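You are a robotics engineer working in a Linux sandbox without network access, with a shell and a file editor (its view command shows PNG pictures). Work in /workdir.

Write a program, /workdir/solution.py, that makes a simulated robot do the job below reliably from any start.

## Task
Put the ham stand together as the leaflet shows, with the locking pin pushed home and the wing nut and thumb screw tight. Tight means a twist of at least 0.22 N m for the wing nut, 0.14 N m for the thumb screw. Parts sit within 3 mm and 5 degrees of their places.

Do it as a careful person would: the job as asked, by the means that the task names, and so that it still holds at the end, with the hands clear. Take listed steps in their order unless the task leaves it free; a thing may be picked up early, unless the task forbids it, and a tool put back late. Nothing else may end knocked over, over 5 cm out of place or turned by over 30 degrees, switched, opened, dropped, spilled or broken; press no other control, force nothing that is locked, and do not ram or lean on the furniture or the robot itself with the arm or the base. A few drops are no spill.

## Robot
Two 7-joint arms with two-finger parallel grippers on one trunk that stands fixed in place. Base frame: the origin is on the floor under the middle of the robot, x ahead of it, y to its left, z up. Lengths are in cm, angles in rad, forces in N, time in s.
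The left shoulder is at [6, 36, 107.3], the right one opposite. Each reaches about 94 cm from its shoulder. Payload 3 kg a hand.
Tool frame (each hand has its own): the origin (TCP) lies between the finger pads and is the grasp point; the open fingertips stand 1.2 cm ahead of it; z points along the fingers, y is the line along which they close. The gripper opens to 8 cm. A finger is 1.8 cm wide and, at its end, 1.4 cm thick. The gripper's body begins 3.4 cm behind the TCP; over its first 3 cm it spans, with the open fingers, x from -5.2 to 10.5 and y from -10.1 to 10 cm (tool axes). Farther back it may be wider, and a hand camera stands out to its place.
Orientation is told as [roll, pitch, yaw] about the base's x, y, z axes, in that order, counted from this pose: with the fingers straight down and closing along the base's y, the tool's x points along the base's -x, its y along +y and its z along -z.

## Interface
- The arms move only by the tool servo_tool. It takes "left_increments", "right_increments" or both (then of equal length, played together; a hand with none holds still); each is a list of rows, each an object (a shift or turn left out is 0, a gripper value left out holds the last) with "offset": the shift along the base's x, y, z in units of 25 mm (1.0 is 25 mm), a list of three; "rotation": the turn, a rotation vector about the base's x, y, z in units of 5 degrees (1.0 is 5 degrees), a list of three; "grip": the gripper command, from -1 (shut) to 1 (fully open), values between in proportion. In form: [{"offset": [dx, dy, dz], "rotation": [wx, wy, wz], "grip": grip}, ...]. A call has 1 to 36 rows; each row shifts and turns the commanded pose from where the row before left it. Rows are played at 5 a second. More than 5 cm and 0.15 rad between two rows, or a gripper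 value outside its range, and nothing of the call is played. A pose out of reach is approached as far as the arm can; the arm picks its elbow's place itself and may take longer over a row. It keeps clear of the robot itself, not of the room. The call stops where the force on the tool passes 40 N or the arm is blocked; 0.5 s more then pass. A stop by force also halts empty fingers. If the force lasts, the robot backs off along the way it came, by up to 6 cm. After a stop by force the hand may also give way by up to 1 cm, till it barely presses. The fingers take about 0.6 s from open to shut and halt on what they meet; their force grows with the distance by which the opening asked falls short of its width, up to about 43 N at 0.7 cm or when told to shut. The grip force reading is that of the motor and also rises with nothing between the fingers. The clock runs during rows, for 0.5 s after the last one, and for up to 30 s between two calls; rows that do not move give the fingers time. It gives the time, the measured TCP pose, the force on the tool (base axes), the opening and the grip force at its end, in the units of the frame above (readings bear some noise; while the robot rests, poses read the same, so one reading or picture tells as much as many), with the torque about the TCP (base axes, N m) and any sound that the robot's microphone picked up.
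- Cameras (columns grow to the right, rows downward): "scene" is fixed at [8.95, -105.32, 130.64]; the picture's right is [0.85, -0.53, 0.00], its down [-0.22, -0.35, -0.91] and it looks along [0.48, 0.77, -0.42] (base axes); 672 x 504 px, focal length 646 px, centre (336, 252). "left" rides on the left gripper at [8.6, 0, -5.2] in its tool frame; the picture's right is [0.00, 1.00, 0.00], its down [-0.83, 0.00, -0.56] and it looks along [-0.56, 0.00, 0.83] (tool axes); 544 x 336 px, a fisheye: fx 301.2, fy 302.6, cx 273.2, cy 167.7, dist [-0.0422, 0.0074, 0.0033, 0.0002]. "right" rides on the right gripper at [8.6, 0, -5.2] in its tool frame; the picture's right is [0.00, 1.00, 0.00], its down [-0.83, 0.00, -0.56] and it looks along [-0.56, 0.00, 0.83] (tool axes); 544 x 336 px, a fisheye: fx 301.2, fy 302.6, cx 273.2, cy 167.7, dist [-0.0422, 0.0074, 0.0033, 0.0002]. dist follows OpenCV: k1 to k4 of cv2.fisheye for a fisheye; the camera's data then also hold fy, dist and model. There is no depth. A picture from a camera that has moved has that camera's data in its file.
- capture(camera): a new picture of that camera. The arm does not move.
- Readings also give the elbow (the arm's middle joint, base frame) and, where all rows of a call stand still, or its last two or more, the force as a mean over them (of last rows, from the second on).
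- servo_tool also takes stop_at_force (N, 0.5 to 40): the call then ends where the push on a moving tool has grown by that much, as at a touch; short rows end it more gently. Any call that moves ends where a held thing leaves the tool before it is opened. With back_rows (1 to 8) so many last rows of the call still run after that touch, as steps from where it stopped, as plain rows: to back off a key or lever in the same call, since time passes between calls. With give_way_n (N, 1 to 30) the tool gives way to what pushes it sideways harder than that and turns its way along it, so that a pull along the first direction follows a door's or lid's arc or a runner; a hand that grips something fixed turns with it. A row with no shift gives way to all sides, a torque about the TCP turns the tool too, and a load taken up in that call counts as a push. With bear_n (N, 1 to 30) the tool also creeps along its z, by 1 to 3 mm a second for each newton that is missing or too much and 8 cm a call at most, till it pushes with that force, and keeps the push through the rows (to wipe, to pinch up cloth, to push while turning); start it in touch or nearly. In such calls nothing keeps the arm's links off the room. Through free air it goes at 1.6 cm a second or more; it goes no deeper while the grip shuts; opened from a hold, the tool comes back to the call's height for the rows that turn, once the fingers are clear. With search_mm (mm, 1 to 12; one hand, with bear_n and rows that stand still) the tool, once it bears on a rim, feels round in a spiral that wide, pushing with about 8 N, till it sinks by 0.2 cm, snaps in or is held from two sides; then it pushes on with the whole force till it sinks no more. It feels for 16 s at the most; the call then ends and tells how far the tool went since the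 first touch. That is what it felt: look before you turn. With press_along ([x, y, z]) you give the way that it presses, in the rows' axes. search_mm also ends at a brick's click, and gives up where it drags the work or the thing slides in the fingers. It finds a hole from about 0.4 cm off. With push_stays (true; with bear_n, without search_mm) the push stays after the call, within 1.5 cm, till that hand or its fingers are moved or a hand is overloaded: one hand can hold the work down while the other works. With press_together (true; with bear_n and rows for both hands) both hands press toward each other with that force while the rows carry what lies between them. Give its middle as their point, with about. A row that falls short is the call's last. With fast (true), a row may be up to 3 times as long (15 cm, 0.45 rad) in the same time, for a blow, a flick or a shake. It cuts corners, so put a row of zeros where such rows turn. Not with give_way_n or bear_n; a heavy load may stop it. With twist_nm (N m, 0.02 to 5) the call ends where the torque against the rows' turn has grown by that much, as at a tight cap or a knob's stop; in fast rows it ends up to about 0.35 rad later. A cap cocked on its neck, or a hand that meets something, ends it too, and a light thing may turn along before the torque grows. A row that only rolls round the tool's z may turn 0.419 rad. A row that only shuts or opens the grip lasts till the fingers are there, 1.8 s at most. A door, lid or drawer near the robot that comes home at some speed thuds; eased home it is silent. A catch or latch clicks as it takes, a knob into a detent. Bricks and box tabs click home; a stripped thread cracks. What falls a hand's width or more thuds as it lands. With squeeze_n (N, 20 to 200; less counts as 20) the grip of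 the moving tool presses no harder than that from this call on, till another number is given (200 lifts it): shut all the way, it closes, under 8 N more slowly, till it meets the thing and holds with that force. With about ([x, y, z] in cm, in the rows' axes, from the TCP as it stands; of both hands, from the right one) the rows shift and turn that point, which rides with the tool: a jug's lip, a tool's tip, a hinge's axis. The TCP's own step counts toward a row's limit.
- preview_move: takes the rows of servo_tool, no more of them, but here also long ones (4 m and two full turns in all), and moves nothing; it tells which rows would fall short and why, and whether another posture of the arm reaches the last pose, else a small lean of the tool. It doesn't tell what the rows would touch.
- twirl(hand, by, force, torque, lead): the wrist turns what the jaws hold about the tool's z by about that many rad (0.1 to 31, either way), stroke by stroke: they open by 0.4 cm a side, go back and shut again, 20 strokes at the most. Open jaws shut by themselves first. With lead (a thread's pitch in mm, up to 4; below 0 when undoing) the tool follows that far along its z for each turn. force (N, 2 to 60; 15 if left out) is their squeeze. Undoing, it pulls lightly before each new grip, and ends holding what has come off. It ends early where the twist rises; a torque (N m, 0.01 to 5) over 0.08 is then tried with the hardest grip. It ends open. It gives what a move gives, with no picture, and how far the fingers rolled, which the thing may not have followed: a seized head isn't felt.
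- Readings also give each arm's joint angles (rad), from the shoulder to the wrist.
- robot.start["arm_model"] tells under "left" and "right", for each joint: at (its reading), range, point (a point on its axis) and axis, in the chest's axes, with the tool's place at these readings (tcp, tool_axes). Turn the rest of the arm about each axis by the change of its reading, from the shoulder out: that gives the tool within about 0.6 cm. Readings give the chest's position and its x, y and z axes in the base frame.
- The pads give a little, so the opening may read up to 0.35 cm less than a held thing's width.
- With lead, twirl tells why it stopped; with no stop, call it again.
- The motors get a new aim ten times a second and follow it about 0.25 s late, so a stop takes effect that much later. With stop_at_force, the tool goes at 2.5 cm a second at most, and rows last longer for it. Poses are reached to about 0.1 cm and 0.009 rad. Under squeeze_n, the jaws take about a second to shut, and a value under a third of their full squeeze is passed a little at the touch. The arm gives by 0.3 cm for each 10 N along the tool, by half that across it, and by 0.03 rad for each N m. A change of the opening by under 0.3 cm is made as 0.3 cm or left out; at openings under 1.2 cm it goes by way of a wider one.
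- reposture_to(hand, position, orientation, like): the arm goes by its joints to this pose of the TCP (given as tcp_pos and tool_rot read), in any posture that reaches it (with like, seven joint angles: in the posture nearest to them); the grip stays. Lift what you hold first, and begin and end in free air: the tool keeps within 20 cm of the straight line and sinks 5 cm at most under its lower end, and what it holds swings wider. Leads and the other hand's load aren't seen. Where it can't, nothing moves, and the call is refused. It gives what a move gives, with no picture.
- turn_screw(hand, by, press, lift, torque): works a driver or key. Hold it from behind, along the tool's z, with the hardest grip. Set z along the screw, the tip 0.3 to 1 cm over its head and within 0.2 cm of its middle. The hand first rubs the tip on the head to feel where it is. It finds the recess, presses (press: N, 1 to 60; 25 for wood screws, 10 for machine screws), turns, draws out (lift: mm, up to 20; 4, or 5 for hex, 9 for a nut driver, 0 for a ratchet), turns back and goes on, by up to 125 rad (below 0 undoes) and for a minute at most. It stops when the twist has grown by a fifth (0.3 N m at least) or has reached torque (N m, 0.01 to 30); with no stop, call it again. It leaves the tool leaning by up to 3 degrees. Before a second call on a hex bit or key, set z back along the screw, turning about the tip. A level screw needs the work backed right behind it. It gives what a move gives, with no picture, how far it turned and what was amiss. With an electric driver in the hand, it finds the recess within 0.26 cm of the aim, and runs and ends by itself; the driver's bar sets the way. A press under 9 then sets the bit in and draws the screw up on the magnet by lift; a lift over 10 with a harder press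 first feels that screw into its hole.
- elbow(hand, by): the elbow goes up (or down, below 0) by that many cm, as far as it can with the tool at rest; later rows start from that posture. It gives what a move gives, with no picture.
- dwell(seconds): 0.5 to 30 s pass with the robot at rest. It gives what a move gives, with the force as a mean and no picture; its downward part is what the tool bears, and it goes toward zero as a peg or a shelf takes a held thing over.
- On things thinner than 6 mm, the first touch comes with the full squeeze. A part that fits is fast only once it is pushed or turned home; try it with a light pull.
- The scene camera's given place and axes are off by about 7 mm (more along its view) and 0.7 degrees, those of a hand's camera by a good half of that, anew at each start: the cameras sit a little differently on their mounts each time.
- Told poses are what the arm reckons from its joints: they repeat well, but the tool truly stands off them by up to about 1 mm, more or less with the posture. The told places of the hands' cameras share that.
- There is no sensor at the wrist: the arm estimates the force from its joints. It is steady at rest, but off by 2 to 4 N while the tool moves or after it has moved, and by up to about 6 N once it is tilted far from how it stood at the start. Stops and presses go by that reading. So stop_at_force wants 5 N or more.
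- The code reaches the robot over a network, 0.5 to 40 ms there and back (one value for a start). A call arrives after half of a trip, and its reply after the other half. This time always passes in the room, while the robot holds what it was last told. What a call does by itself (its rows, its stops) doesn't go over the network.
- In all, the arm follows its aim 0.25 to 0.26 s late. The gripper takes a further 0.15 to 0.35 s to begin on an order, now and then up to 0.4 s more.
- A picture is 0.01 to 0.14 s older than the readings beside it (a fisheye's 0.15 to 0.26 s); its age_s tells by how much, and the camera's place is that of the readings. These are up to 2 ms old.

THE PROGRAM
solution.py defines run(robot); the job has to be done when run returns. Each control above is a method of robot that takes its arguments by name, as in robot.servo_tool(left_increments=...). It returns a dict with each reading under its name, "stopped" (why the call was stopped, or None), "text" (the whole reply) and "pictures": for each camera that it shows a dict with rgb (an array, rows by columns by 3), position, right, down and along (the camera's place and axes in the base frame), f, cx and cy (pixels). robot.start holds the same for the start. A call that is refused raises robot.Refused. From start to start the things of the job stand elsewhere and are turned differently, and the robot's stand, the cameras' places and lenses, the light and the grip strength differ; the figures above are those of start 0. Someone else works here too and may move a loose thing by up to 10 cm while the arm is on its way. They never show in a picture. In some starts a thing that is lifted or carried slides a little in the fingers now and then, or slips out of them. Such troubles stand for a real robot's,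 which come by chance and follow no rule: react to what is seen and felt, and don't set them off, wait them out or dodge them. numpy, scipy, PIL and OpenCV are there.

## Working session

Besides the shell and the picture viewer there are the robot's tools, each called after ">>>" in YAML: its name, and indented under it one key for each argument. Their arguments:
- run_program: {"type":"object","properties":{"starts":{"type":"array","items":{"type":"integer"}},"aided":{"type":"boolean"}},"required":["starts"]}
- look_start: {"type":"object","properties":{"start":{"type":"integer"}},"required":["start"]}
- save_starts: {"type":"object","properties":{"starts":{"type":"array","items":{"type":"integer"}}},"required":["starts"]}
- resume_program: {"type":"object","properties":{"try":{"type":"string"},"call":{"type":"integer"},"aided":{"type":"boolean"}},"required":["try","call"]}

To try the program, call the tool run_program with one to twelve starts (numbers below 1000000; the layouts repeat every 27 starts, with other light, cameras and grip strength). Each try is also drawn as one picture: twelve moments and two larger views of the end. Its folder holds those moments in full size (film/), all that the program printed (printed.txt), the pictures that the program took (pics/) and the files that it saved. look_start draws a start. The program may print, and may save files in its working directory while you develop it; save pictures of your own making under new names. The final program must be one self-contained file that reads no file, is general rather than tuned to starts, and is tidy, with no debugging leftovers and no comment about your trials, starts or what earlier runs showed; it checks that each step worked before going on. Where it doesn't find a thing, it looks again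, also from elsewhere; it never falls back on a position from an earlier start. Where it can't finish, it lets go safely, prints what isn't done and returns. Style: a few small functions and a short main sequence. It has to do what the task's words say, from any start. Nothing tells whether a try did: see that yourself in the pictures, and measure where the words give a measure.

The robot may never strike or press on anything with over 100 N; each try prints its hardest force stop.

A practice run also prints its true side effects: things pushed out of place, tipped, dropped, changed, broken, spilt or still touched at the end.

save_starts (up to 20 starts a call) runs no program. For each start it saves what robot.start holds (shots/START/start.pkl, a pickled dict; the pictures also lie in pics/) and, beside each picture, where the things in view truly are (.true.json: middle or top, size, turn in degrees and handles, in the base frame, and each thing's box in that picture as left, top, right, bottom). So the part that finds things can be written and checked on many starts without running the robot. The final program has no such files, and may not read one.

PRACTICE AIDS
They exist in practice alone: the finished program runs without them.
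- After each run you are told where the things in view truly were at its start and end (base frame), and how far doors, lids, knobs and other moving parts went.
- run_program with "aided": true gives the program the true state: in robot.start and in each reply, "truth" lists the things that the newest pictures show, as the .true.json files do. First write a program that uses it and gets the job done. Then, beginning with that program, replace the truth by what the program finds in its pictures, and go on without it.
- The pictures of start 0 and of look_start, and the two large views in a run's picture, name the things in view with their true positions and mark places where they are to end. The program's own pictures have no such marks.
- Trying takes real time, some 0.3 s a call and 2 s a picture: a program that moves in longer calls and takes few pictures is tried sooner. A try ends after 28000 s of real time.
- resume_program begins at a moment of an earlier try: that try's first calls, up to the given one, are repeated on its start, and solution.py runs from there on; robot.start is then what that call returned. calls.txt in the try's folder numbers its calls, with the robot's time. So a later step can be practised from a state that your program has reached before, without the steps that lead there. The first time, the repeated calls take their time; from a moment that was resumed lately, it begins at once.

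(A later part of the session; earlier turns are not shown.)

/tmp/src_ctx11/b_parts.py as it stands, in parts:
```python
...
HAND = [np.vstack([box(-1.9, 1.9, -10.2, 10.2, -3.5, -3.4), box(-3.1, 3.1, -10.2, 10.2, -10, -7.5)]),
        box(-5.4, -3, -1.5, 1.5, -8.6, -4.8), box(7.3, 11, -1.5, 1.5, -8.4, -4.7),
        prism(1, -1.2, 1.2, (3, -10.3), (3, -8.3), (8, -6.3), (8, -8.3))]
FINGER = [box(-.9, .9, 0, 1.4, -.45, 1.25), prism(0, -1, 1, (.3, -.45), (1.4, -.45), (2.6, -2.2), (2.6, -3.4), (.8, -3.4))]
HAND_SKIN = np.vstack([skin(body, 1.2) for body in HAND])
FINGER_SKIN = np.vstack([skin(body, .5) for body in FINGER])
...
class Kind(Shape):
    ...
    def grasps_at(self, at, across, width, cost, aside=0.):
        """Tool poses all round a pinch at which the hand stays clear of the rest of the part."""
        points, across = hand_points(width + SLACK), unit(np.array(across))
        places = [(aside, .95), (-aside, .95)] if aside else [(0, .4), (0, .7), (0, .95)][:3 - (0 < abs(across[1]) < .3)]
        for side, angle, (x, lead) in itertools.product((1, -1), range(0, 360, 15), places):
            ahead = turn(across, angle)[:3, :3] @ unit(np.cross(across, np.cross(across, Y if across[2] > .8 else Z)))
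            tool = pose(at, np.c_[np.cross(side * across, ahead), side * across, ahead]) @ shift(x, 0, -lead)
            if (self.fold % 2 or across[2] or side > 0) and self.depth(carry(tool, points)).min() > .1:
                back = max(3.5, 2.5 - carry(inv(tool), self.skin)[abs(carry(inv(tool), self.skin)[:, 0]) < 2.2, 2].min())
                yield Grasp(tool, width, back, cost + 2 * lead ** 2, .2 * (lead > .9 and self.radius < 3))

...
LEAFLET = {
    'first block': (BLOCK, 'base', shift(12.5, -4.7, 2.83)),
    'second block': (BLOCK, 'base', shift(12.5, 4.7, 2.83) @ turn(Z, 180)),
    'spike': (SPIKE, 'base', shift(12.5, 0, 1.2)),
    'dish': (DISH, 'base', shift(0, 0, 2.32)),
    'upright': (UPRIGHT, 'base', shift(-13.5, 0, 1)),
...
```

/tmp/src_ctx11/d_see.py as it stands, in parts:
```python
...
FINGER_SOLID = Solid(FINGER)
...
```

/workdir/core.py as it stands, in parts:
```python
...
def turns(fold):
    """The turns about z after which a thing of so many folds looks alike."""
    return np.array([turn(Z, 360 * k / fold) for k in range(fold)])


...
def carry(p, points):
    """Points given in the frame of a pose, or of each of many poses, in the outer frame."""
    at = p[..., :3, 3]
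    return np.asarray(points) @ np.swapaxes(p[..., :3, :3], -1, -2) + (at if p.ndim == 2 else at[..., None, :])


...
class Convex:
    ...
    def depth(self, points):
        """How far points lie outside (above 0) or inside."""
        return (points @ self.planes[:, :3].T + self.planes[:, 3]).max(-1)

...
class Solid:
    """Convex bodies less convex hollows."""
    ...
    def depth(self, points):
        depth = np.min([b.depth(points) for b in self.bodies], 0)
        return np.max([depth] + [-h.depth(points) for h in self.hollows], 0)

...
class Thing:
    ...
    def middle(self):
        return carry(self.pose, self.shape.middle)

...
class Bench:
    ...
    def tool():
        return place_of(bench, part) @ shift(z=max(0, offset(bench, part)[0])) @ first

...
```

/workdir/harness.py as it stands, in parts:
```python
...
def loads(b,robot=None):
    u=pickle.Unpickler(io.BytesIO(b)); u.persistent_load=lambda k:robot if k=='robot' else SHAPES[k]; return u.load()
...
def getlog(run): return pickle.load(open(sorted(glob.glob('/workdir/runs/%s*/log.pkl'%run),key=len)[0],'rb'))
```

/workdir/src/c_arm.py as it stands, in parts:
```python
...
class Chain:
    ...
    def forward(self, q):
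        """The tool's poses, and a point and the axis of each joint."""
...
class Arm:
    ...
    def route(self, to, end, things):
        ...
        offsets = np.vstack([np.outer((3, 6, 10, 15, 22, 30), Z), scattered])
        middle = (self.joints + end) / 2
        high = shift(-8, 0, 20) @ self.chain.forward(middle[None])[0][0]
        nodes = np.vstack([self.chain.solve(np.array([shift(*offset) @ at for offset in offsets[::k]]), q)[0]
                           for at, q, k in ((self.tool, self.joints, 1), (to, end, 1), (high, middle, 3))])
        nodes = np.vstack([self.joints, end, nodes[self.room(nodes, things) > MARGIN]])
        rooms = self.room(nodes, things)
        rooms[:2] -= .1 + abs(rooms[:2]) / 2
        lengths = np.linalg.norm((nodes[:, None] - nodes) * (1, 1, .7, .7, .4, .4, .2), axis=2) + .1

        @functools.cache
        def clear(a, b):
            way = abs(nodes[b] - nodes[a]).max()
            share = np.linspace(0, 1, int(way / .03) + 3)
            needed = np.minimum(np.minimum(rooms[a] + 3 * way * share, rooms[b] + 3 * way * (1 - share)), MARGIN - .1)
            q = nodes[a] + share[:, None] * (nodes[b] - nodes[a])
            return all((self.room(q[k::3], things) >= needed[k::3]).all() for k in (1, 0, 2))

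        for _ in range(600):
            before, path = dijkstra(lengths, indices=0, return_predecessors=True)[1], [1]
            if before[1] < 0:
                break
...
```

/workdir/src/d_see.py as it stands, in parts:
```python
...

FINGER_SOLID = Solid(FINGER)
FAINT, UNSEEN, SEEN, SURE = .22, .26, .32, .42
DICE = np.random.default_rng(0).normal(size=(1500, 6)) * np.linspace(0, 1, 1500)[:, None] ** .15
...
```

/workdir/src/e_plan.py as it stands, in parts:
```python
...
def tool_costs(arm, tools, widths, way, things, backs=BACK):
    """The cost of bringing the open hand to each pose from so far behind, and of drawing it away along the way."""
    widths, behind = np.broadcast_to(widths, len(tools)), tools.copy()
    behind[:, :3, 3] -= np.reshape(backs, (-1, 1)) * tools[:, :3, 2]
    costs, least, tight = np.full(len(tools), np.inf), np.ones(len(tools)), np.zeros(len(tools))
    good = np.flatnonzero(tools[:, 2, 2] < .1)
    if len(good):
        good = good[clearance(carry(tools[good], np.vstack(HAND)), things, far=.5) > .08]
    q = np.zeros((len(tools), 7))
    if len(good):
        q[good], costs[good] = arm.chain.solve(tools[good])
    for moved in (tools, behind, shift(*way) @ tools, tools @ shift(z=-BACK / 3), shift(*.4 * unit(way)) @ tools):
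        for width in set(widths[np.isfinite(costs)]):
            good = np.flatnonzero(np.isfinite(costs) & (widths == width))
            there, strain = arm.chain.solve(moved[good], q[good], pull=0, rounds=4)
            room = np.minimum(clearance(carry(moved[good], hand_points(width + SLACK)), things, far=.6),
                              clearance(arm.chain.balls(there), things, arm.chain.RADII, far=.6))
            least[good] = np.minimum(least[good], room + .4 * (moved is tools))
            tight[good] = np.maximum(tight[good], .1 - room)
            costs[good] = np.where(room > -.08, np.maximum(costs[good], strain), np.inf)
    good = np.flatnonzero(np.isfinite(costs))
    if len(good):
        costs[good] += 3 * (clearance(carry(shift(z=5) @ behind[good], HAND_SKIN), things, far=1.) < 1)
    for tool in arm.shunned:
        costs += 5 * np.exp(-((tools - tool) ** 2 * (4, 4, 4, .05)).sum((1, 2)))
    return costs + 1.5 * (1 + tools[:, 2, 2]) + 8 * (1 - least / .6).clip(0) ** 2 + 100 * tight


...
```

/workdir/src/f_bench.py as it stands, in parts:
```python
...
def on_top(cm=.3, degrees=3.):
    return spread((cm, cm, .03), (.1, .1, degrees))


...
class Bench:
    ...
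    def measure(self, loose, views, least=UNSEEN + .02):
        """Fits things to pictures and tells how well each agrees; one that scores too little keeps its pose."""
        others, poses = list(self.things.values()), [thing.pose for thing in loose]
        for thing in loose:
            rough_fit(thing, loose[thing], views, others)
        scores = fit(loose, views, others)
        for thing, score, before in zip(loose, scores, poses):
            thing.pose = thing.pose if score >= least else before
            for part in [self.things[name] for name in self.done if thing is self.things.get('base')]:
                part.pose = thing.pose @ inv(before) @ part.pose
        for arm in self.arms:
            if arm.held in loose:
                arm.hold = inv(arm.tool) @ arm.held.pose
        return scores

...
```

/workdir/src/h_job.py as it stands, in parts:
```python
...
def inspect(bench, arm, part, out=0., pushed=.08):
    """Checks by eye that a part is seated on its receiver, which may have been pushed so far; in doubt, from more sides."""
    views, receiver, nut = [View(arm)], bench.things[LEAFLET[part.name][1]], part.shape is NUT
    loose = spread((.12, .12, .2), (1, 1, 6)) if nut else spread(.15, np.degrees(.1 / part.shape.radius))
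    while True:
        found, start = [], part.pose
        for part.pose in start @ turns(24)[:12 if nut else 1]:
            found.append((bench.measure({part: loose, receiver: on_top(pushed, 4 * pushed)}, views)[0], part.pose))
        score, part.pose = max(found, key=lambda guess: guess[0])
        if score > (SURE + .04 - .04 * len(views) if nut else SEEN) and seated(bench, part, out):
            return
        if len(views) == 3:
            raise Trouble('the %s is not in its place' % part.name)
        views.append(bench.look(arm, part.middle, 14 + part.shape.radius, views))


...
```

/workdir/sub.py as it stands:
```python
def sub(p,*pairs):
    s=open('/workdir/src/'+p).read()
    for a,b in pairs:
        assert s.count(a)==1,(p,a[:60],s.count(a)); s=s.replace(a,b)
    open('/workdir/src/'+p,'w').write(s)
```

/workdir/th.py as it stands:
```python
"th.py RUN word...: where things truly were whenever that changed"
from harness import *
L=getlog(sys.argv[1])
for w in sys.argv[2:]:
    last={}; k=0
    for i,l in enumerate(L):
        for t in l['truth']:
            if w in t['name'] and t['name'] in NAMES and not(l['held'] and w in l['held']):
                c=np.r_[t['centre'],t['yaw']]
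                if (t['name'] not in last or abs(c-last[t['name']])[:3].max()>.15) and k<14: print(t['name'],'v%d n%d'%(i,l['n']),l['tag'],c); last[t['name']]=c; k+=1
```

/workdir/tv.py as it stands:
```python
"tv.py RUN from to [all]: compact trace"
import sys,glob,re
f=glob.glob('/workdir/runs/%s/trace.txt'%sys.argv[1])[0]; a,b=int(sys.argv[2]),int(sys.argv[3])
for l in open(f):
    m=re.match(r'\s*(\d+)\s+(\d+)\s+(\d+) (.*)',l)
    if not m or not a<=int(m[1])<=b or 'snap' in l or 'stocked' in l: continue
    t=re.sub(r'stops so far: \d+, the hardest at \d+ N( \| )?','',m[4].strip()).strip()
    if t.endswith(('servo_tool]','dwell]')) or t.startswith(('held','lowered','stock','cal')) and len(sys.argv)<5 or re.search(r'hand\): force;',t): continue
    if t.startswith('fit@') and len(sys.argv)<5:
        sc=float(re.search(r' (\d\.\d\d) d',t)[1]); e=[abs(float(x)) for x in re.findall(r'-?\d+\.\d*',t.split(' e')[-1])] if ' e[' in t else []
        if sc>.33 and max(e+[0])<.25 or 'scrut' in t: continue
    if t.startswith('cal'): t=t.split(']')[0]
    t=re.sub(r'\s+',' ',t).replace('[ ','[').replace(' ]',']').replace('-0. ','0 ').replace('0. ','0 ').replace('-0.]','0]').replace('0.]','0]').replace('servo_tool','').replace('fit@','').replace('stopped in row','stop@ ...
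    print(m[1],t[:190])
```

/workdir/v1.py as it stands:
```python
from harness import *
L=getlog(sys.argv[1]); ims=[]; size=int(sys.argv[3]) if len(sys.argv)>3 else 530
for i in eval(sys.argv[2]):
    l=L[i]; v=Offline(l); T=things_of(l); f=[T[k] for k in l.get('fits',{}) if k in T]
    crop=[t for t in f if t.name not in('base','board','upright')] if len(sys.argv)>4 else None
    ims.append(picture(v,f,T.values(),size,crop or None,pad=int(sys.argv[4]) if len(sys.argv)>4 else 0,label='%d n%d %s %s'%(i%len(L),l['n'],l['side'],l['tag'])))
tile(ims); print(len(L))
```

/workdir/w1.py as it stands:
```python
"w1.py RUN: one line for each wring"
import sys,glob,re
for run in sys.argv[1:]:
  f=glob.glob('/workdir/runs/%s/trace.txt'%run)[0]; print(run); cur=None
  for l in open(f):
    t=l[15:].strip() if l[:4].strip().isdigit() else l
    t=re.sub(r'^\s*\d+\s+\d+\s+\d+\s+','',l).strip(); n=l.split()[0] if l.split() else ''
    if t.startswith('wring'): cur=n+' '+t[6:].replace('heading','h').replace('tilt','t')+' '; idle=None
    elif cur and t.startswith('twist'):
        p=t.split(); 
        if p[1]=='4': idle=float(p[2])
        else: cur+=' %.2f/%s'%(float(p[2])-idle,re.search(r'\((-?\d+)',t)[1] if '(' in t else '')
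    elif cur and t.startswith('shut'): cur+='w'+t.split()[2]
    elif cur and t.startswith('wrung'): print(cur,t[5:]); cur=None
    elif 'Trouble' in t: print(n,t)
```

```bash
cd /workdir; python tv.py 036_start143 100 128 all | cut -c1-190 | grep -v -E "refit_held|align|scrut|close" | tail -8;  python tv.py 036_start143 170 280 all | cut -c1-190 | grep -E "pick|check|stop|Trouble"; echo; python tv.py 036_start159 100 410 all | cut -c1-190 | grep -E "pick|check|stop|Trouble|shut|heard|held [0-9]"; python - <<'E'
from harness import *
for r,ns in (('036_start143',(126,)),('036_start159',(157,408))):
    L=getlog(r); print([(i,l['n']) for i,l in enumerate(L) if any(-22<l['n']-n<5 for n in ns)])
E
```

```text
118 inspect v31 first block 0.45 d[0.02 0.01 0.03] [0.3 -0.5 0.9] e[0 0.1 0]
118 inspect v31 base 0.52 d[0 -0.01 -0.01] [0 0 -0.1] e[0 0 0]
118 inspected [0.04 0.06 1.17]
118 INSTALL second block
118 pick second block left cost 11.5 w2.60 at [0.47 0.12 1.32] z [-0.5 0 -0.87] to [66. -19. 84.]
123 check v32 second block 0.60 d[0.01 0.08 0.02] [0 0 -0.2] e[0 0 0.1]
126 Trouble: the hand met something on its way to the second block
126 at run:1768 work:1759 install:1744 stand_in:1459 offer:1452 fetch:1405 pick:1291 take:1274 seize:1259
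173 check v45 second block 0.63 d[-0.01 0.13 0.01] [0 0 -0.4] e[0 0 0.1]
176 Trouble: the hand met something on its way to the second block
176 at run:1768 work:1759 install:1744 stand_in:1459 offer:1452 fetch:1405 pick:1291 take:1274 seize:1259
219 pick second block left cost 21.4 w2.60 at [0.47 0.12 1.32] z [-0.5 0 -0.87] to [66. -19. 84.]
225 check v58 second block 0.63 d[0.02 0.15 0] [0 -0.1 -0.7] e[0.1 0 0.1]
228 Trouble: the hand met something on its way to the second block
228 at run:1768 work:1759 install:1744 stand_in:1459 offer:1452 fetch:1405 pick:1291 take:1274 seize:1259
270 pick second block left cost 26.4 w2.60 at [0.47 0.12 1.32] z [-0.5 0 -0.87] to [66. -19. 84.]
275 check v71 second block 0.62 d[0 0.17 0] [0 0 -0.4] e[0.1 0.1 0.1]
278 Trouble: the hand met something on its way to the second block
278 at run:1768 work:1759 install:1744 stand_in:1459 offer:1452 fetch:1405 pick:1291 take:1274 seize:1259

102 held 5.92 tilt 1
114 pick first block right cost 0.8 w6.00 at [0 -0.3 3.39] z [0 -0.26 -0.97] to [56. -37. 83.]
119 check v32 first block 0.54 d[-0.01 -0.07 0.01] [0 -0.1 -0.7] e[0 0 0]
129 shut right 6.02 38.8 [-0.4, 1.0, -0.2]
132 held 6.02 tilt 15
150 pick second block right cost 11.5 w2.60 at [0.47 0.12 1.32] z [-0.5 0 -0.87] to [57. -16. 84.]
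154 check v37 second block 0.64 d[-0.01 -0.02 0.01] [0 0 -0.1] e[0 0 0.1]
157 Trouble: the hand met something on its way to the second block
157 at run:1768 work:1759 install:1744 stand_in:1459 offer:1452 fetch:1405 pick:1291 take:1274 seize:1259
199 pick second block left cost 12.9 w2.60 at [0.47 0.12 1.32] z [-0.5 0 -0.87] to [69. 10 83.]
204 check v50 second block 0.63 d[-0.03 0.12 0.01] [0 0 -0.1] e[0 0.1 0]
207 Trouble: the hand met something on its way to the second block
207 at run:1768 work:1759 install:1744 stand_in:1459 offer:1452 fetch:1405 pick:1291 take:1274 seize:1259
248 pick second block left cost 17.5 w2.60 at [0.47 0.12 1.32] z [-0.5 0 -0.87] to [69. 10 83.]
253 check v63 second block 0.62 d[-0.06 0.21 0.02] [0 0 0] e[0 0.2 0]
256 Trouble: the hand met something on its way to the second block
256 at run:1768 work:1759 install:1744 stand_in:1459 offer:1452 fetch:1405 pick:1291 take:1274 seize:1259
297 pick upright left cost 4.3 w3.00 at [-1. 0 19.2] z [0 0 -1.] to [67. 31. 81.]
302 check v76 upright 0.55 d[-0.01 -0.01 -0.02] [0 0.1 0] e[0 0 0.1]
312 shut left 3.01 39.5 [-0.3, -0.4, 0.2]
315 held 3.01 tilt 1
327 pick second block right cost 7.1 w6.00 at [0 -0.6 3.35] z [0 0.5 -0.87] to [65. -38. 83.]
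332 check v81 second block 0.58 d[0.01 -0.04 0.04] [0 0 0] e[0 -0.1 0]
340 shut right 6.02 38.8 [0.8, -1.6, -0.4]
343 held 6.02 tilt 30
359 pick spike right cost 1.2 w2.36 at [0 0 2.95] z [0 0 -1.] to [60 -37. 81.]
363 check v86 spike 0.52 d[-0.03 -0.04 0.01] [0 -0.1 0] e[0 0 0]
370 shut right 2.27 38.8 [0.3, -0.6, -0.4]
373 held 2.27 tilt 1
390 pick dish right cost 5.0 w7.00 at [-3.25 0 2.22] z [0.26 0 -0.97] to [62. -25. 82.]
394 check v91 dish 0.49 d[-0.02 0.08 0] [-0.1 -0.1 0.8] e[0 0 0]
404 shut right 6.94 38.8 [0.6, -0.5, 0.2]
407 held 6.94 tilt 15
408 [408 ] stop@ 6 (right hand): the held thing left the tool; 
408 Trouble: the dish has slipped out
410 [410 ] heard: thud, thud
[(30, 106), (31, 118), (32, 123)]
[(35, 138), (36, 150), (37, 154), (90, 390), (91, 394), (92, 407)]
```

```bash
cd /workdir; cat > /tmp/q.py <<'E'
from harness import *
b=loads(open('runs/036_start159/snap408.pkl','rb').read()); a=b.arms[1]
print(a.tool.round(2),a.width,a.joints)
L=getlog('036_start159'); print(L[92]['tool'].round(2))
for k,t in b.things.items(): print(k,t.middle.round(1))
E
PYTHONPATH=. python /tmp/q.py; grep -E '^ *(40[5-9]|41[01]) ' runs/036_start159/calls.txt;  python tv.py 036_start159 404 410 all | cut -c1-160; python v1.py 036_start159 "[91,92]" 600
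```

```text
405 935.0 s servo_tool
406 936.0 s dwell
407 936.0 s capture
408 939.8 s servo_tool
409 941.1 s servo_tool
410 943.0 s servo_tool
411 950.0 s servo_tool
404 shut right 6.94 38.8 [0.6, -0.5, 0.2]
407 refit_held v92 dish 0.52 d[0.02 0.12 0.08] [0.5 -0.4 -0.3] e[0.1 0.1 -0.1]
407 refit_held v92 dish 0.50 d[0 0 0] [0 0 0] e[0.1 0.1 -0.1]
407 refit_held v92 dish 0.48 d[0 0 0] [0 0 0] e[0.1 0.1 -0.1]
407 held 6.94 tilt 15
408 [408 ] stop@ 6 (right hand): the held thing left the tool; 
408 Trouble: the dish has slipped out
408 at run:1768 work:1759 install:1744 stand_in:1459 offer:1453 hover:1326 travel:979 travel:579 follow:482 play:475 note:471
410 [410 ] heard: thud, thud
186Traceback (most recent call last):
  File "/tmp/q.py", line 1, in <module>
    from harness import *
  File "/workdir/harness.py", line 4, in <module>
    import core
  File "/workdir/core.py", line 7, in <module>
    import cv2
ModuleNotFoundError: No module named 'cv2'
```

View /tmp/a.png

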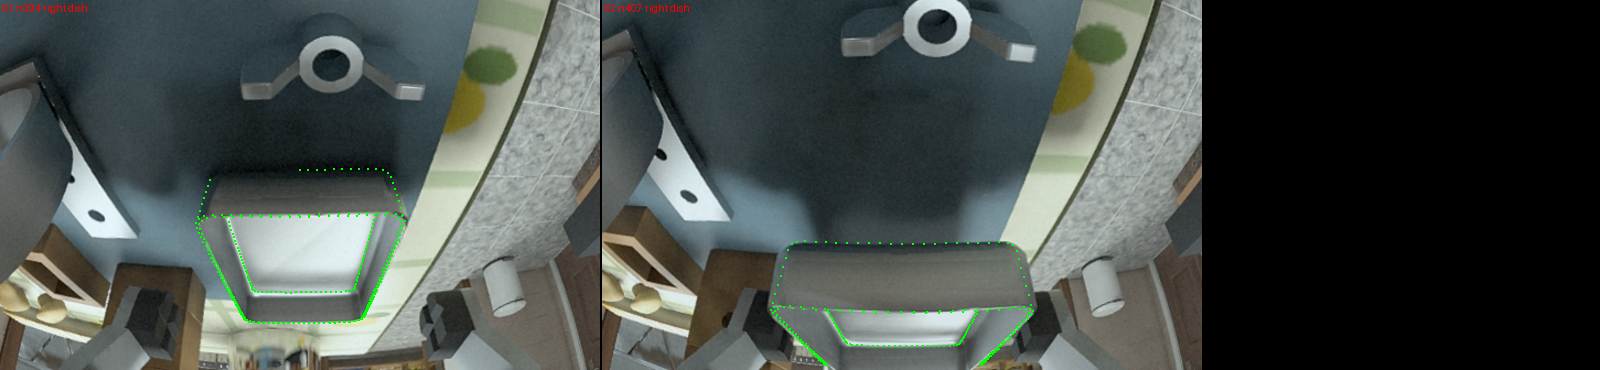

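```bash
cd /workdir; cp /tmp/q.py q.py; python q.py
```

```text
[[ 0.02 -1.   -0.01 55.85]
 [-0.97 -0.02  0.25 20.89]
 [-0.25  0.   -0.97 98.25]
 [ 0.    0.    0.    1.  ]] 0.93 [ 0.291  0.775  0.719  1.412 -0.374  0.937 -0.586]
[[ 0.   -1.   -0.01 58.76]
 [-0.97 -0.    0.26 24.21]
 [-0.26  0.   -0.97 87.1 ]
 [ 0.    0.    0.    1.  ]]
board [66.6 16.9 81.7]
base [ 61.6 -24.6  83.5]
first block [ 55.8 -36.6  84.3]
upright [69.5 31.1 92.5]
pin [60.6 12.  83.3]
collar [68.2 21.3 85.4]
spike [ 60.4 -37.1  83.5]
second block [ 64.9 -37.5  84.4]
thumb screw [63.   2.5 82.4]
wing nut [58.  17.5 82.6]
dish [55.8 24.3 97.1]
washer [58.5  6.2 82.4]
```

```bash
cd /workdir; ls -d runs/0[23]*_start*/trace.txt | wc -l; for f in runs/0[23]*_start*/trace.txt; do grep -A1 "slipped out" $f | tr '\n' ' ' | sed -e 's/  */ /g' -e 's/run:[0-9]* work:[0-9]* install:[0-9]*//g' -e 's/:[0-9]\+//g' | awk -v f=$f 'NF{print substr(f,6,13),$0}' | cut -c1-330; done
```

```text
36
029_start1/tr  564 1069 1498 Trouble with the washer: the washer has slipped out 564 1069 1498 at install stand_in offer fetch pick move follow play note 
029_start10/t  131 338 544 Trouble with the second block: the second block has slipped out 131 338 544 at install stand_in offer fetch pick move follow play note -- 830 1396 1924 Trouble with the washer: the washer has slipped out 830 1396 1924 at install stand_in offer fetch pick move follow play note 
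033_start10/t  399 737 867 Trouble: the washer has slipped out 399 737 867 at  stand_in offer fetch pick move follow play note 
035_start133/  331 658 707 Trouble: the pin has slipped out 331 658 707 at  lock push_home bear play note 
035_start141/  598 1132 1307 Trouble: the wing nut has slipped out 598 1132 1307 at  spin_on bear play note 
036_start159/  408 940 1000 Trouble: the dish has slipped out 408 940 1000 at  stand_in offer hover travel travel follow play note 
```

```bash
cd /workdir; python tv.py 036_start156 495 532 | cut -c1-170 | tail -14; python tv.py 036_start156 532 720 all | cut -c1-170 | grep -E "cal|close|inspected|stroke|wr|twist" | head -24; python w1.py 036_start154 036_start156; grep -c stroke runs/036_start15[46]/trace.txt; python tv.py 036_start154 0 720 | grep -v -E "stroke|twist|bear|shut|pick|INSTALL|wr" | cut -c1-150 | head -40
```

```text
511 stroke 4 of 4 w1.62 [-1.7, -5.8, 1.2] 0.48 [(133.0, 103.0)]
513 twist 2 0.35 1.62 [(133.0, 103.0)]
514 stroke 4 of 4 w1.62 [1.6, -3.7, 1.4] 0.6 [(129.0, 103.0)]
516 twist 2 0.49 1.62 [(129.0, 103.0)]
517 stroke 4 of 4 w1.62 [0.6, -5.8, 0.8] 0.77 [(126.0, 103.0)]
519 twist 2 0.64 1.62 [(126.0, 103.0)]
519 wrung True [(126.0, 103.0)]
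527 inspect v82 wing nut 0.53 d[-0.02 -0.33 -0.37] [-0.1 -0.8 1.8] e[0 -0.1 0.4]
527 inspect v82 upright 0.30 d[0.04 -0.06 0.02] [0 0 -0.4] e[-0.1 2.5 0.4]
530 inspect v83 upright 0.25 d[0 0 0] [0 0 0] e[0 2.9 0.4]
530 inspect v83 upright 0.25 d[0 0 0] [0 0 0] e[0 2.9 0.4]
530 inspect v83 upright 0.25 d[0 0 0] [0 0 0] e[0 2.9 0.4]
530 Trouble: the wing nut is not in its place
530 at run:1768 work:1759 install:1744 spin_on:1680 tighten:1666 inspect:1439
565 cal [0.61 0.59 0.56 0.55 0.59 0.56 0.6 0.65 0.54 0.26
576 close wing nut 0.52 [71.2 0.9 101.8]
584 cal [0.64 0.59 0.57 0.55 0.58 0.57 0.55 0.63 0.58 0.54 0.62 0.55
590 stroke 42 of 60 w1.51 [2.3, -2.6, 1.1] 0.05 [(117.0, 103.0)]
595 inspected [0.14 0.05 0.64]
600 wring right tilt 0 heading -9 [(117.0, 103.0)]
604 twist 4 -0.08 5.43 [(117.0, 103.0)]
606 stroke 4 of 4 w1.70 [2.1, -4.7, -1.3] 0.56 [(114.0, 103.0)]
608 twist 2 0.44 1.7 [(113.0, 103.0)]
609 stroke 4 of 4 w1.70 [1.0, -5.0, -0.2] 0.71 [(111.0, 103.0)]
611 twist 2 0.52 1.7 [(110.0, 103.0)]
611 wrung True [(110.0, 103.0)]
616 inspected [0.18 0.09 0.35]
649 inspected [0.7 0.09 0.79]
655 [655 twirl] fingers rolled: 18.85 | strokes: 7
657 [657 twirl] fingers rolled: 16.232 | strokes: 6
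659 [659 twirl] fingers rolled: 2.374 | strokes: 3 | stopped: the twist at the wrist rose to the torque asked for
660 wring right tilt 0 heading -62 [(-118.0, 108.6)]
664 twist 4 -0.07 4.46 [(-118.0, 108.6)]
666 stroke 3 of 4 w2.86 [-0.6, -2.9, -0.4] 0.18 [(110.0, 103.0)]
668 twist 2 0.2 2.86 [(-122.0, 108.6)]
669 stroke 4 of 4 w2.86 [-0.4, -2.8, -0.8] 0.4 [(110.0, 103.0)]
671 twist 2 0.35 2.86 [(-122.0, 108.6)]
672 stroke 4 of 4 w2.83 [1.4, -2.0, -0.2] 0.37 [(110.0, 103.0)]
036_start154
588 right t 1 h 22 [(-21.0, 103.0)] w1.58 0.51/-37 0.66/-41  True [(-41.0, 103.0)]
648 right t 0 h -84 [(33.0, 108.6)] w2.84 0.51/32 0.41/32  True [(32.0, 108.6)]
036_start156
499 right t 10 h 22 [(147.0, 103.0)] w1.59 0.22/140 0.25/136 0.28/133 0.42/129 0.57/126  True [(126.0, 103.0)]
530 Trouble: the wing nut is not in its place
600 right t 0 h -9 [(117.0, 103.0)] w1.67 0.52/113 0.60/110  True [(110.0, 103.0)]
660 right t 0 h -62 [(-118.0, 108.6)] w2.86 0.27/-122 0.42/-122 0.41/-122  True [(-122.0, 108.6)]
runs/036_start154/trace.txt:28
runs/036_start156/trace.txt:44
42 close collar 0.59 [77. 26.5 81.5]
51 close wing nut 0.53 [80.2 13.7 82.8]
60 close dish 0.54 [68.8 32.4 81.6]
182 inspected [0.01 0.03 0.68]
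243 inspected [-0.01 0.12 0.62]
263 refit_held v59 spike 0.30 d[0 0.03 -0.01] [-0.6 -1.6 0] e[0 0.1 0]
263 refit_held v59 spike 0.30 d[0 0 0] [0 0 0] e[0 0.1 0]
263 refit_held v59 spike 0.30 d[0 0 0] [0 0 0] e[0 0.1 0]
266 refit_held v60 spike 0.30 d[0.01 0.01 -0.02] [0.2 0.1 0] e[0 0.1 0]
266 refit_held v60 spike 0.30 d[0 0 0] [0 0 0] e[0 0.1 0]
266 refit_held v60 spike 0.30 d[0 0 0] [0 0 0] e[0 0.1 0]
277 inspected [-0.15 0.07 0.66]
308 inspected [0.05 0.12 1.16]
323 refit_held v68 upright 0.53 d[0 0 0.02] [0.6 0.2 -0.1] e[0 0 0.5]
341 inspected [0 0.1 0.38]
404 inspected [0.01 0.2 0.11]
432 inspected [0.09 0.06 0.53]
450 refit_held v88 washer 0.26 d[0 0 0] [0 0 0] e[-0.1 0 0.1]
450 refit_held v88 washer 0.26 d[0 0 0] [0 0 0] e[-0.1 0 0.1]
450 refit_held v88 washer 0.26 d[0 0 0] [0 0 0] e[-0.1 0 0.1]
453 refit_held v89 washer 0.26 d[0 0 0] [0 0 0] e[0 0 0.1]
453 refit_held v89 washer 0.26 d[0 0 0] [0 0 0] e[0 0 0.1]
453 refit_held v89 washer 0.26 d[0 0 0] [0 0 0] e[0 0 0.1]
466 inspect v90 washer 0.26 d[0 0 0] [0 0 0] e[-0.2 0.1 -0.1]
469 inspected [0.08 0.11 3.2]
531 inspected [0.95 0.07 0.47]
577 [577 ] stop@ 12 (left hand): the torque grew by the amount asked; 
582 inspected [0.11 0.02 0.74]
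604 inspected [0.12 0.06 0.8]
609 check v106 thumb screw 0.30 d[0.03 0.03 0.01] [0 0 0] e[0 0 0]
636 inspected [0.7 0.09 0.99]
669 inspected [-0.07 0.19 2.97]
708 The ham stand is together.
708 clock 1604 real 1814
```

```bash
cd /workdir; grep -E "^ *(49[0-9]|52[0-9]) " runs/036_start156/trace.txt | grep -E "fit@" | cut -c1-4,16-150 | sed 's/  */ /g' | head -24; python th.py 036_start156 upright base| tail -4; python v1.py 036_start156 "[80,81,82,83]" 400
```

```text
 494 fit@inspect v79 wing nut 0.59 d[ 0.03 -0.04 -0.05] [ 0.6 1.5 12.7] e[-0.1 0. 0. ]
 494 fit@inspect v79 upright 0.54 d[ 0. -0.02 0.01] [-0.1 -0. -0.1] e[0. 0. 0.]
 494 fit@inspect v79 wing nut 0.58 d[ 0.02 -0.03 -0.07] [ 0.5 0.6 -2. ] e[-0.1 0. -0. ]
 494 fit@inspect v79 upright 0.54 d[ 0. -0.01 0.02] [-0. 0. 0.1] e[0. 0. 0.]
 494 fit@inspect v79 wing nut 0.57 d[ 0.06 -0.07 -0. ] [ -0.2 -0.7 -17.3] e[-0.1 -0. 0.1]
 494 fit@inspect v79 upright 0.55 d[-0. 0.03 -0. ] [ 0. -0. 0.3] e[0. 0. 0.]
 498 fit@check v80 upright 0.42 d[-0.04 0.12 -0.01] [-0.1 0.4 0. ] e[-0. 0.2 0.1]
 527 fit@inspect v82 wing nut 0.53 d[-0.02 -0.33 -0.37] [-0.1 -0.8 1.8] e[ 0. -0.1 0.4]
 527 fit@inspect v82 upright 0.30 d[ 0.04 -0.06 0.02] [-0. -0. -0.4] e[-0.1 2.5 0.4]
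upright arm v0 n4 none [ 76.7  40.2  92.4 -14. ]
upright arm v53 n261 upright [ 71.1  -1.9  92.  -91. ]
upright arm v72 n389 washer [ 71.3  -1.9  92.  -91. ]
ham stand base v0 n4 none [ 71.  -13.1  83.5 -91. ]
122
```

View /tmp/a.png

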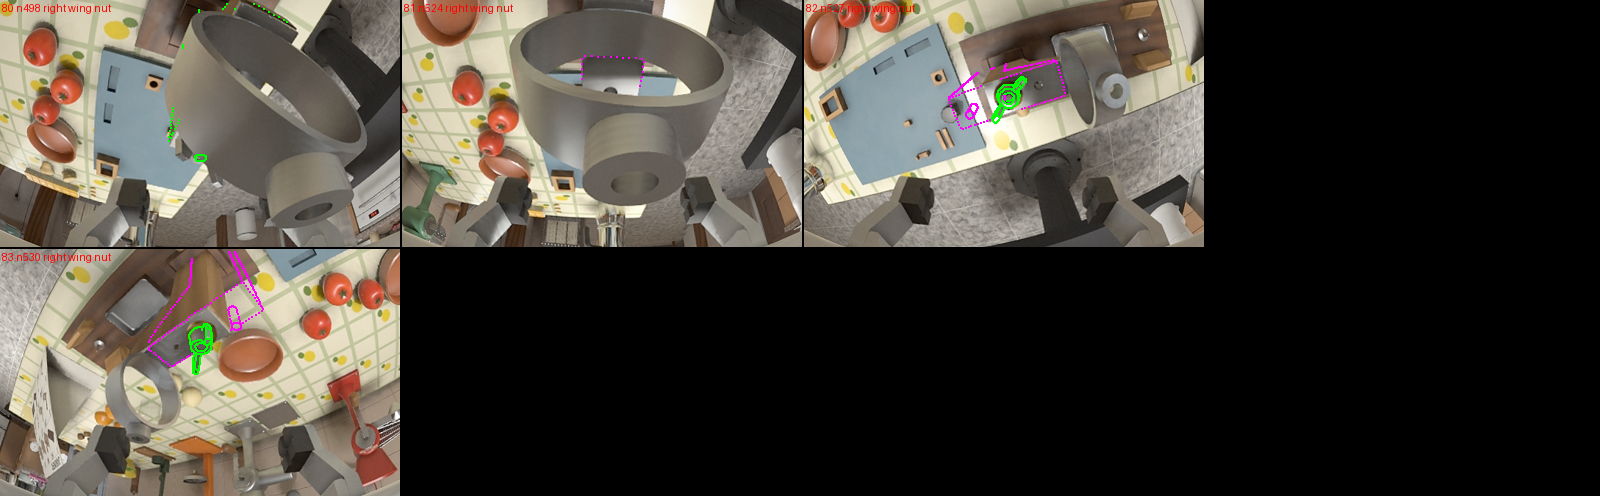

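```bash
cd /workdir; export OMP_NUM_THREADS=1; cat > p.py <<'E'
from sub import sub
sub('b_parts.py',('''HAND_SKIN = np.vstack''','''HAND_SOLID, FINGER_SOLID = Solid(HAND), Solid(FINGER)
HAND_SKIN = np.vstack'''),
('''            if (self.fold % 2 or across[2] or side > 0) and self.depth(carry(tool, points)).min() > .1:
                back = max(3.5, 2.5 - carry(inv(tool), self.skin)[abs(carry(inv(tool), self.skin)[:, 0]) < 2.2, 2].min())
''','''            held = carry(inv(tool), self.skin)
            if (self.fold % 2 or across[2] or side > 0) and min(self.depth(carry(tool, points)).min(), HAND_SOLID.depth(held).min()) > .1:
                back = max(3.5, 2.5 - held[abs(held[:, 0]) < 2.2, 2].min())
'''))
sub('d_see.py',('FINGER_SOLID = Solid(FINGER)\n',''))
sub('c_arm.py',('''.2), axis=2) + .1
''','''.2), axis=2) + .1
        if self.held:       # should it slip, it must not fall far nor off the table
            x, _, z = self.chain.forward(nodes)[0][:, :3, 3].T
            risk = (z - z[:2].min()).clip(0) / 8 + (x[:2].min() + 2 - x).clip(0) / 2
            lengths *= 1 + risk[:, None] + risk
'''))
sub('e_plan.py',('costs += 5 * np.exp','costs += 8 * np.exp'))
sub('f_bench.py',('''            for part in [self.things[name] for name in self.done if thing is self.things.get('base')]:
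''','''            for part in [self.things[name] for name in self.done if thing.name in ('base', LEAFLET[name][1])]:
'''))
sub('h_job.py',('''        found, start = [], part.pose
        for part.pose in start @ turns(24)[:12 if nut else 1]:
            found.append((bench.measure({part: loose, receiver: on_top(pushed, 4 * pushed)}, views)[0], part.pose))
        score, part.pose = max(found, key=lambda guess: guess[0])
''','''        if nut:
            part.pose = max([(bench.measure({part: loose}, views)[0], part.pose) for part.pose in part.pose @ turns(24)[:12]], key=first_of)[1]
        score, _ = bench.measure({part: loose, receiver: on_top(pushed, 4 * pushed)}, views)
'''))
E
python p.py; grep -n "key=lambda" src/*.py | cut -c1-170
```

```text
src/c_arm.py:237:            edges = sorted(zip(path, path[1:]), key=lambda edge: rooms[list(edge)].min())
src/d_see.py:139:    for _, spot, at in sorted(found, key=lambda entry: -entry[0]):
src/e_plan.py:81:        return min((carry_by(arm, a, b) for arm in (hands if b is target else arms)), key=lambda option: option.cost)
src/e_plan.py:94:    ahead, behind = (sorted((a for a in legs if a.cost < np.inf), key=lambda a: a.cost) for legs in (ahead, behind))
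src/e_plan.py:95:    for a, b in sorted(itertools.product(ahead, behind), key=lambda pair: pair[0].cost + pair[1].cost):
src/e_plan.py:113:    return sorted(stops, key=lambda stop: stop.cost)
src/f_bench.py:76:        for arm in 2 * sorted(self.arms, key=lambda arm: -arm.chain.mirror * arm.tool[1, 3]):
src/f_bench.py:192:    return sorted(found, key=lambda guess: -guess[0])
src/f_bench.py:247:    score, at = max(found, key=lambda guess: guess[0])
src/f_bench.py:261:        for _, at in sorted(found, key=lambda guess: -guess[0]):
src/f_bench.py:264:    score, at, close = max(tried, key=lambda guess: guess[0], default=(0, None, None))
src/f_bench.py:287:    bench.known, bench.missing = old, sorted(bench.to_do(), key=lambda name: -LEAFLET[name][0].high[2])
src/g_steps.py:127:    top = min((bench.things[name] for name in ('board', 'base')), key=lambda top: clearance(stop.pose[None, None, :3, 3], [top], far=50.))
src/g_steps.py:150:    for stop in sorted(stops_for(bench, part), key=lambda stop: -apart(stop.pose, bench.things['base'].pose)[0]):
src/g_steps.py:163:    for other in sorted(loose, key=lambda other: clearance(points, [other], far=30.))[:3]:
src/h_job.py:75:    hold = key = min((KEY @ turn(Z, yaw) @ DOWN for yaw in (90, -90)), key=lambda key: arm.chain.solve(path @ key)[1].max())
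src/h_job.py:91:            score, base.pose = max(found, key=lambda guess: guess[0])
src/h_job.py:196:    cost, *best = min(options, key=lambda option: option[0])
src/h_job.py:249:    cost, arm, first = min(options, key=lambda option: option[0])
src/h_job.py:322:    for arm in sorted(bench.arms, key=lambda arm: bool(arm.held)):
```

```bash
cd /workdir && wc -l src/*.py && grep -n "first_of\|lambda guess\|lambda option" src/*.py && head -20 src/a_geo.py && cat build.py
```

```text
  183 src/a_geo.py
  146 src/b_parts.py
  274 src/c_arm.py
  212 src/d_see.py
  113 src/e_plan.py
  301 src/f_bench.py
  185 src/g_steps.py
  366 src/h_job.py
 1780 total
src/e_plan.py:81:        return min((carry_by(arm, a, b) for arm in (hands if b is target else arms)), key=lambda option: option.cost)
src/f_bench.py:192:    return sorted(found, key=lambda guess: -guess[0])
src/f_bench.py:247:    score, at = max(found, key=lambda guess: guess[0])
src/f_bench.py:261:        for _, at in sorted(found, key=lambda guess: -guess[0]):
src/f_bench.py:264:    score, at, close = max(tried, key=lambda guess: guess[0], default=(0, None, None))
src/h_job.py:24:            part.pose = max([(bench.measure({part: loose}, views)[0], part.pose) for part.pose in part.pose @ turns(24)[:12]], key=first_of)[1]
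src/h_job.py:91:            score, base.pose = max(found, key=lambda guess: guess[0])
src/h_job.py:196:    cost, *best = min(options, key=lambda option: option[0])
src/h_job.py:249:    cost, arm, first = min(options, key=lambda option: option[0])
"""Puts the ham stand together as its leaflet shows.  Lengths in cm; a pose is a 4 x 4 matrix."""
import collections
import contextlib
import functools
import itertools

import cv2
import numpy as np
from scipy.sparse.csgraph import dijkstra
from scipy.spatial import ConvexHull
from scipy.spatial.transform import Rotation

X, Y, Z = np.eye(3)


# ---------------------------------------------------------------- poses

def pose(at=(0, 0, 0), axes=None):
    out = np.eye(4)
    out[:3, 3] = at
import sys,glob
files=sorted(glob.glob('/workdir/src/*.py'))
src=''.join(open(f).read() for f in files)
open('/workdir/core.py','w').write(src)
if 'final' in sys.argv: open('/workdir/solution.py','w').write(src)
```

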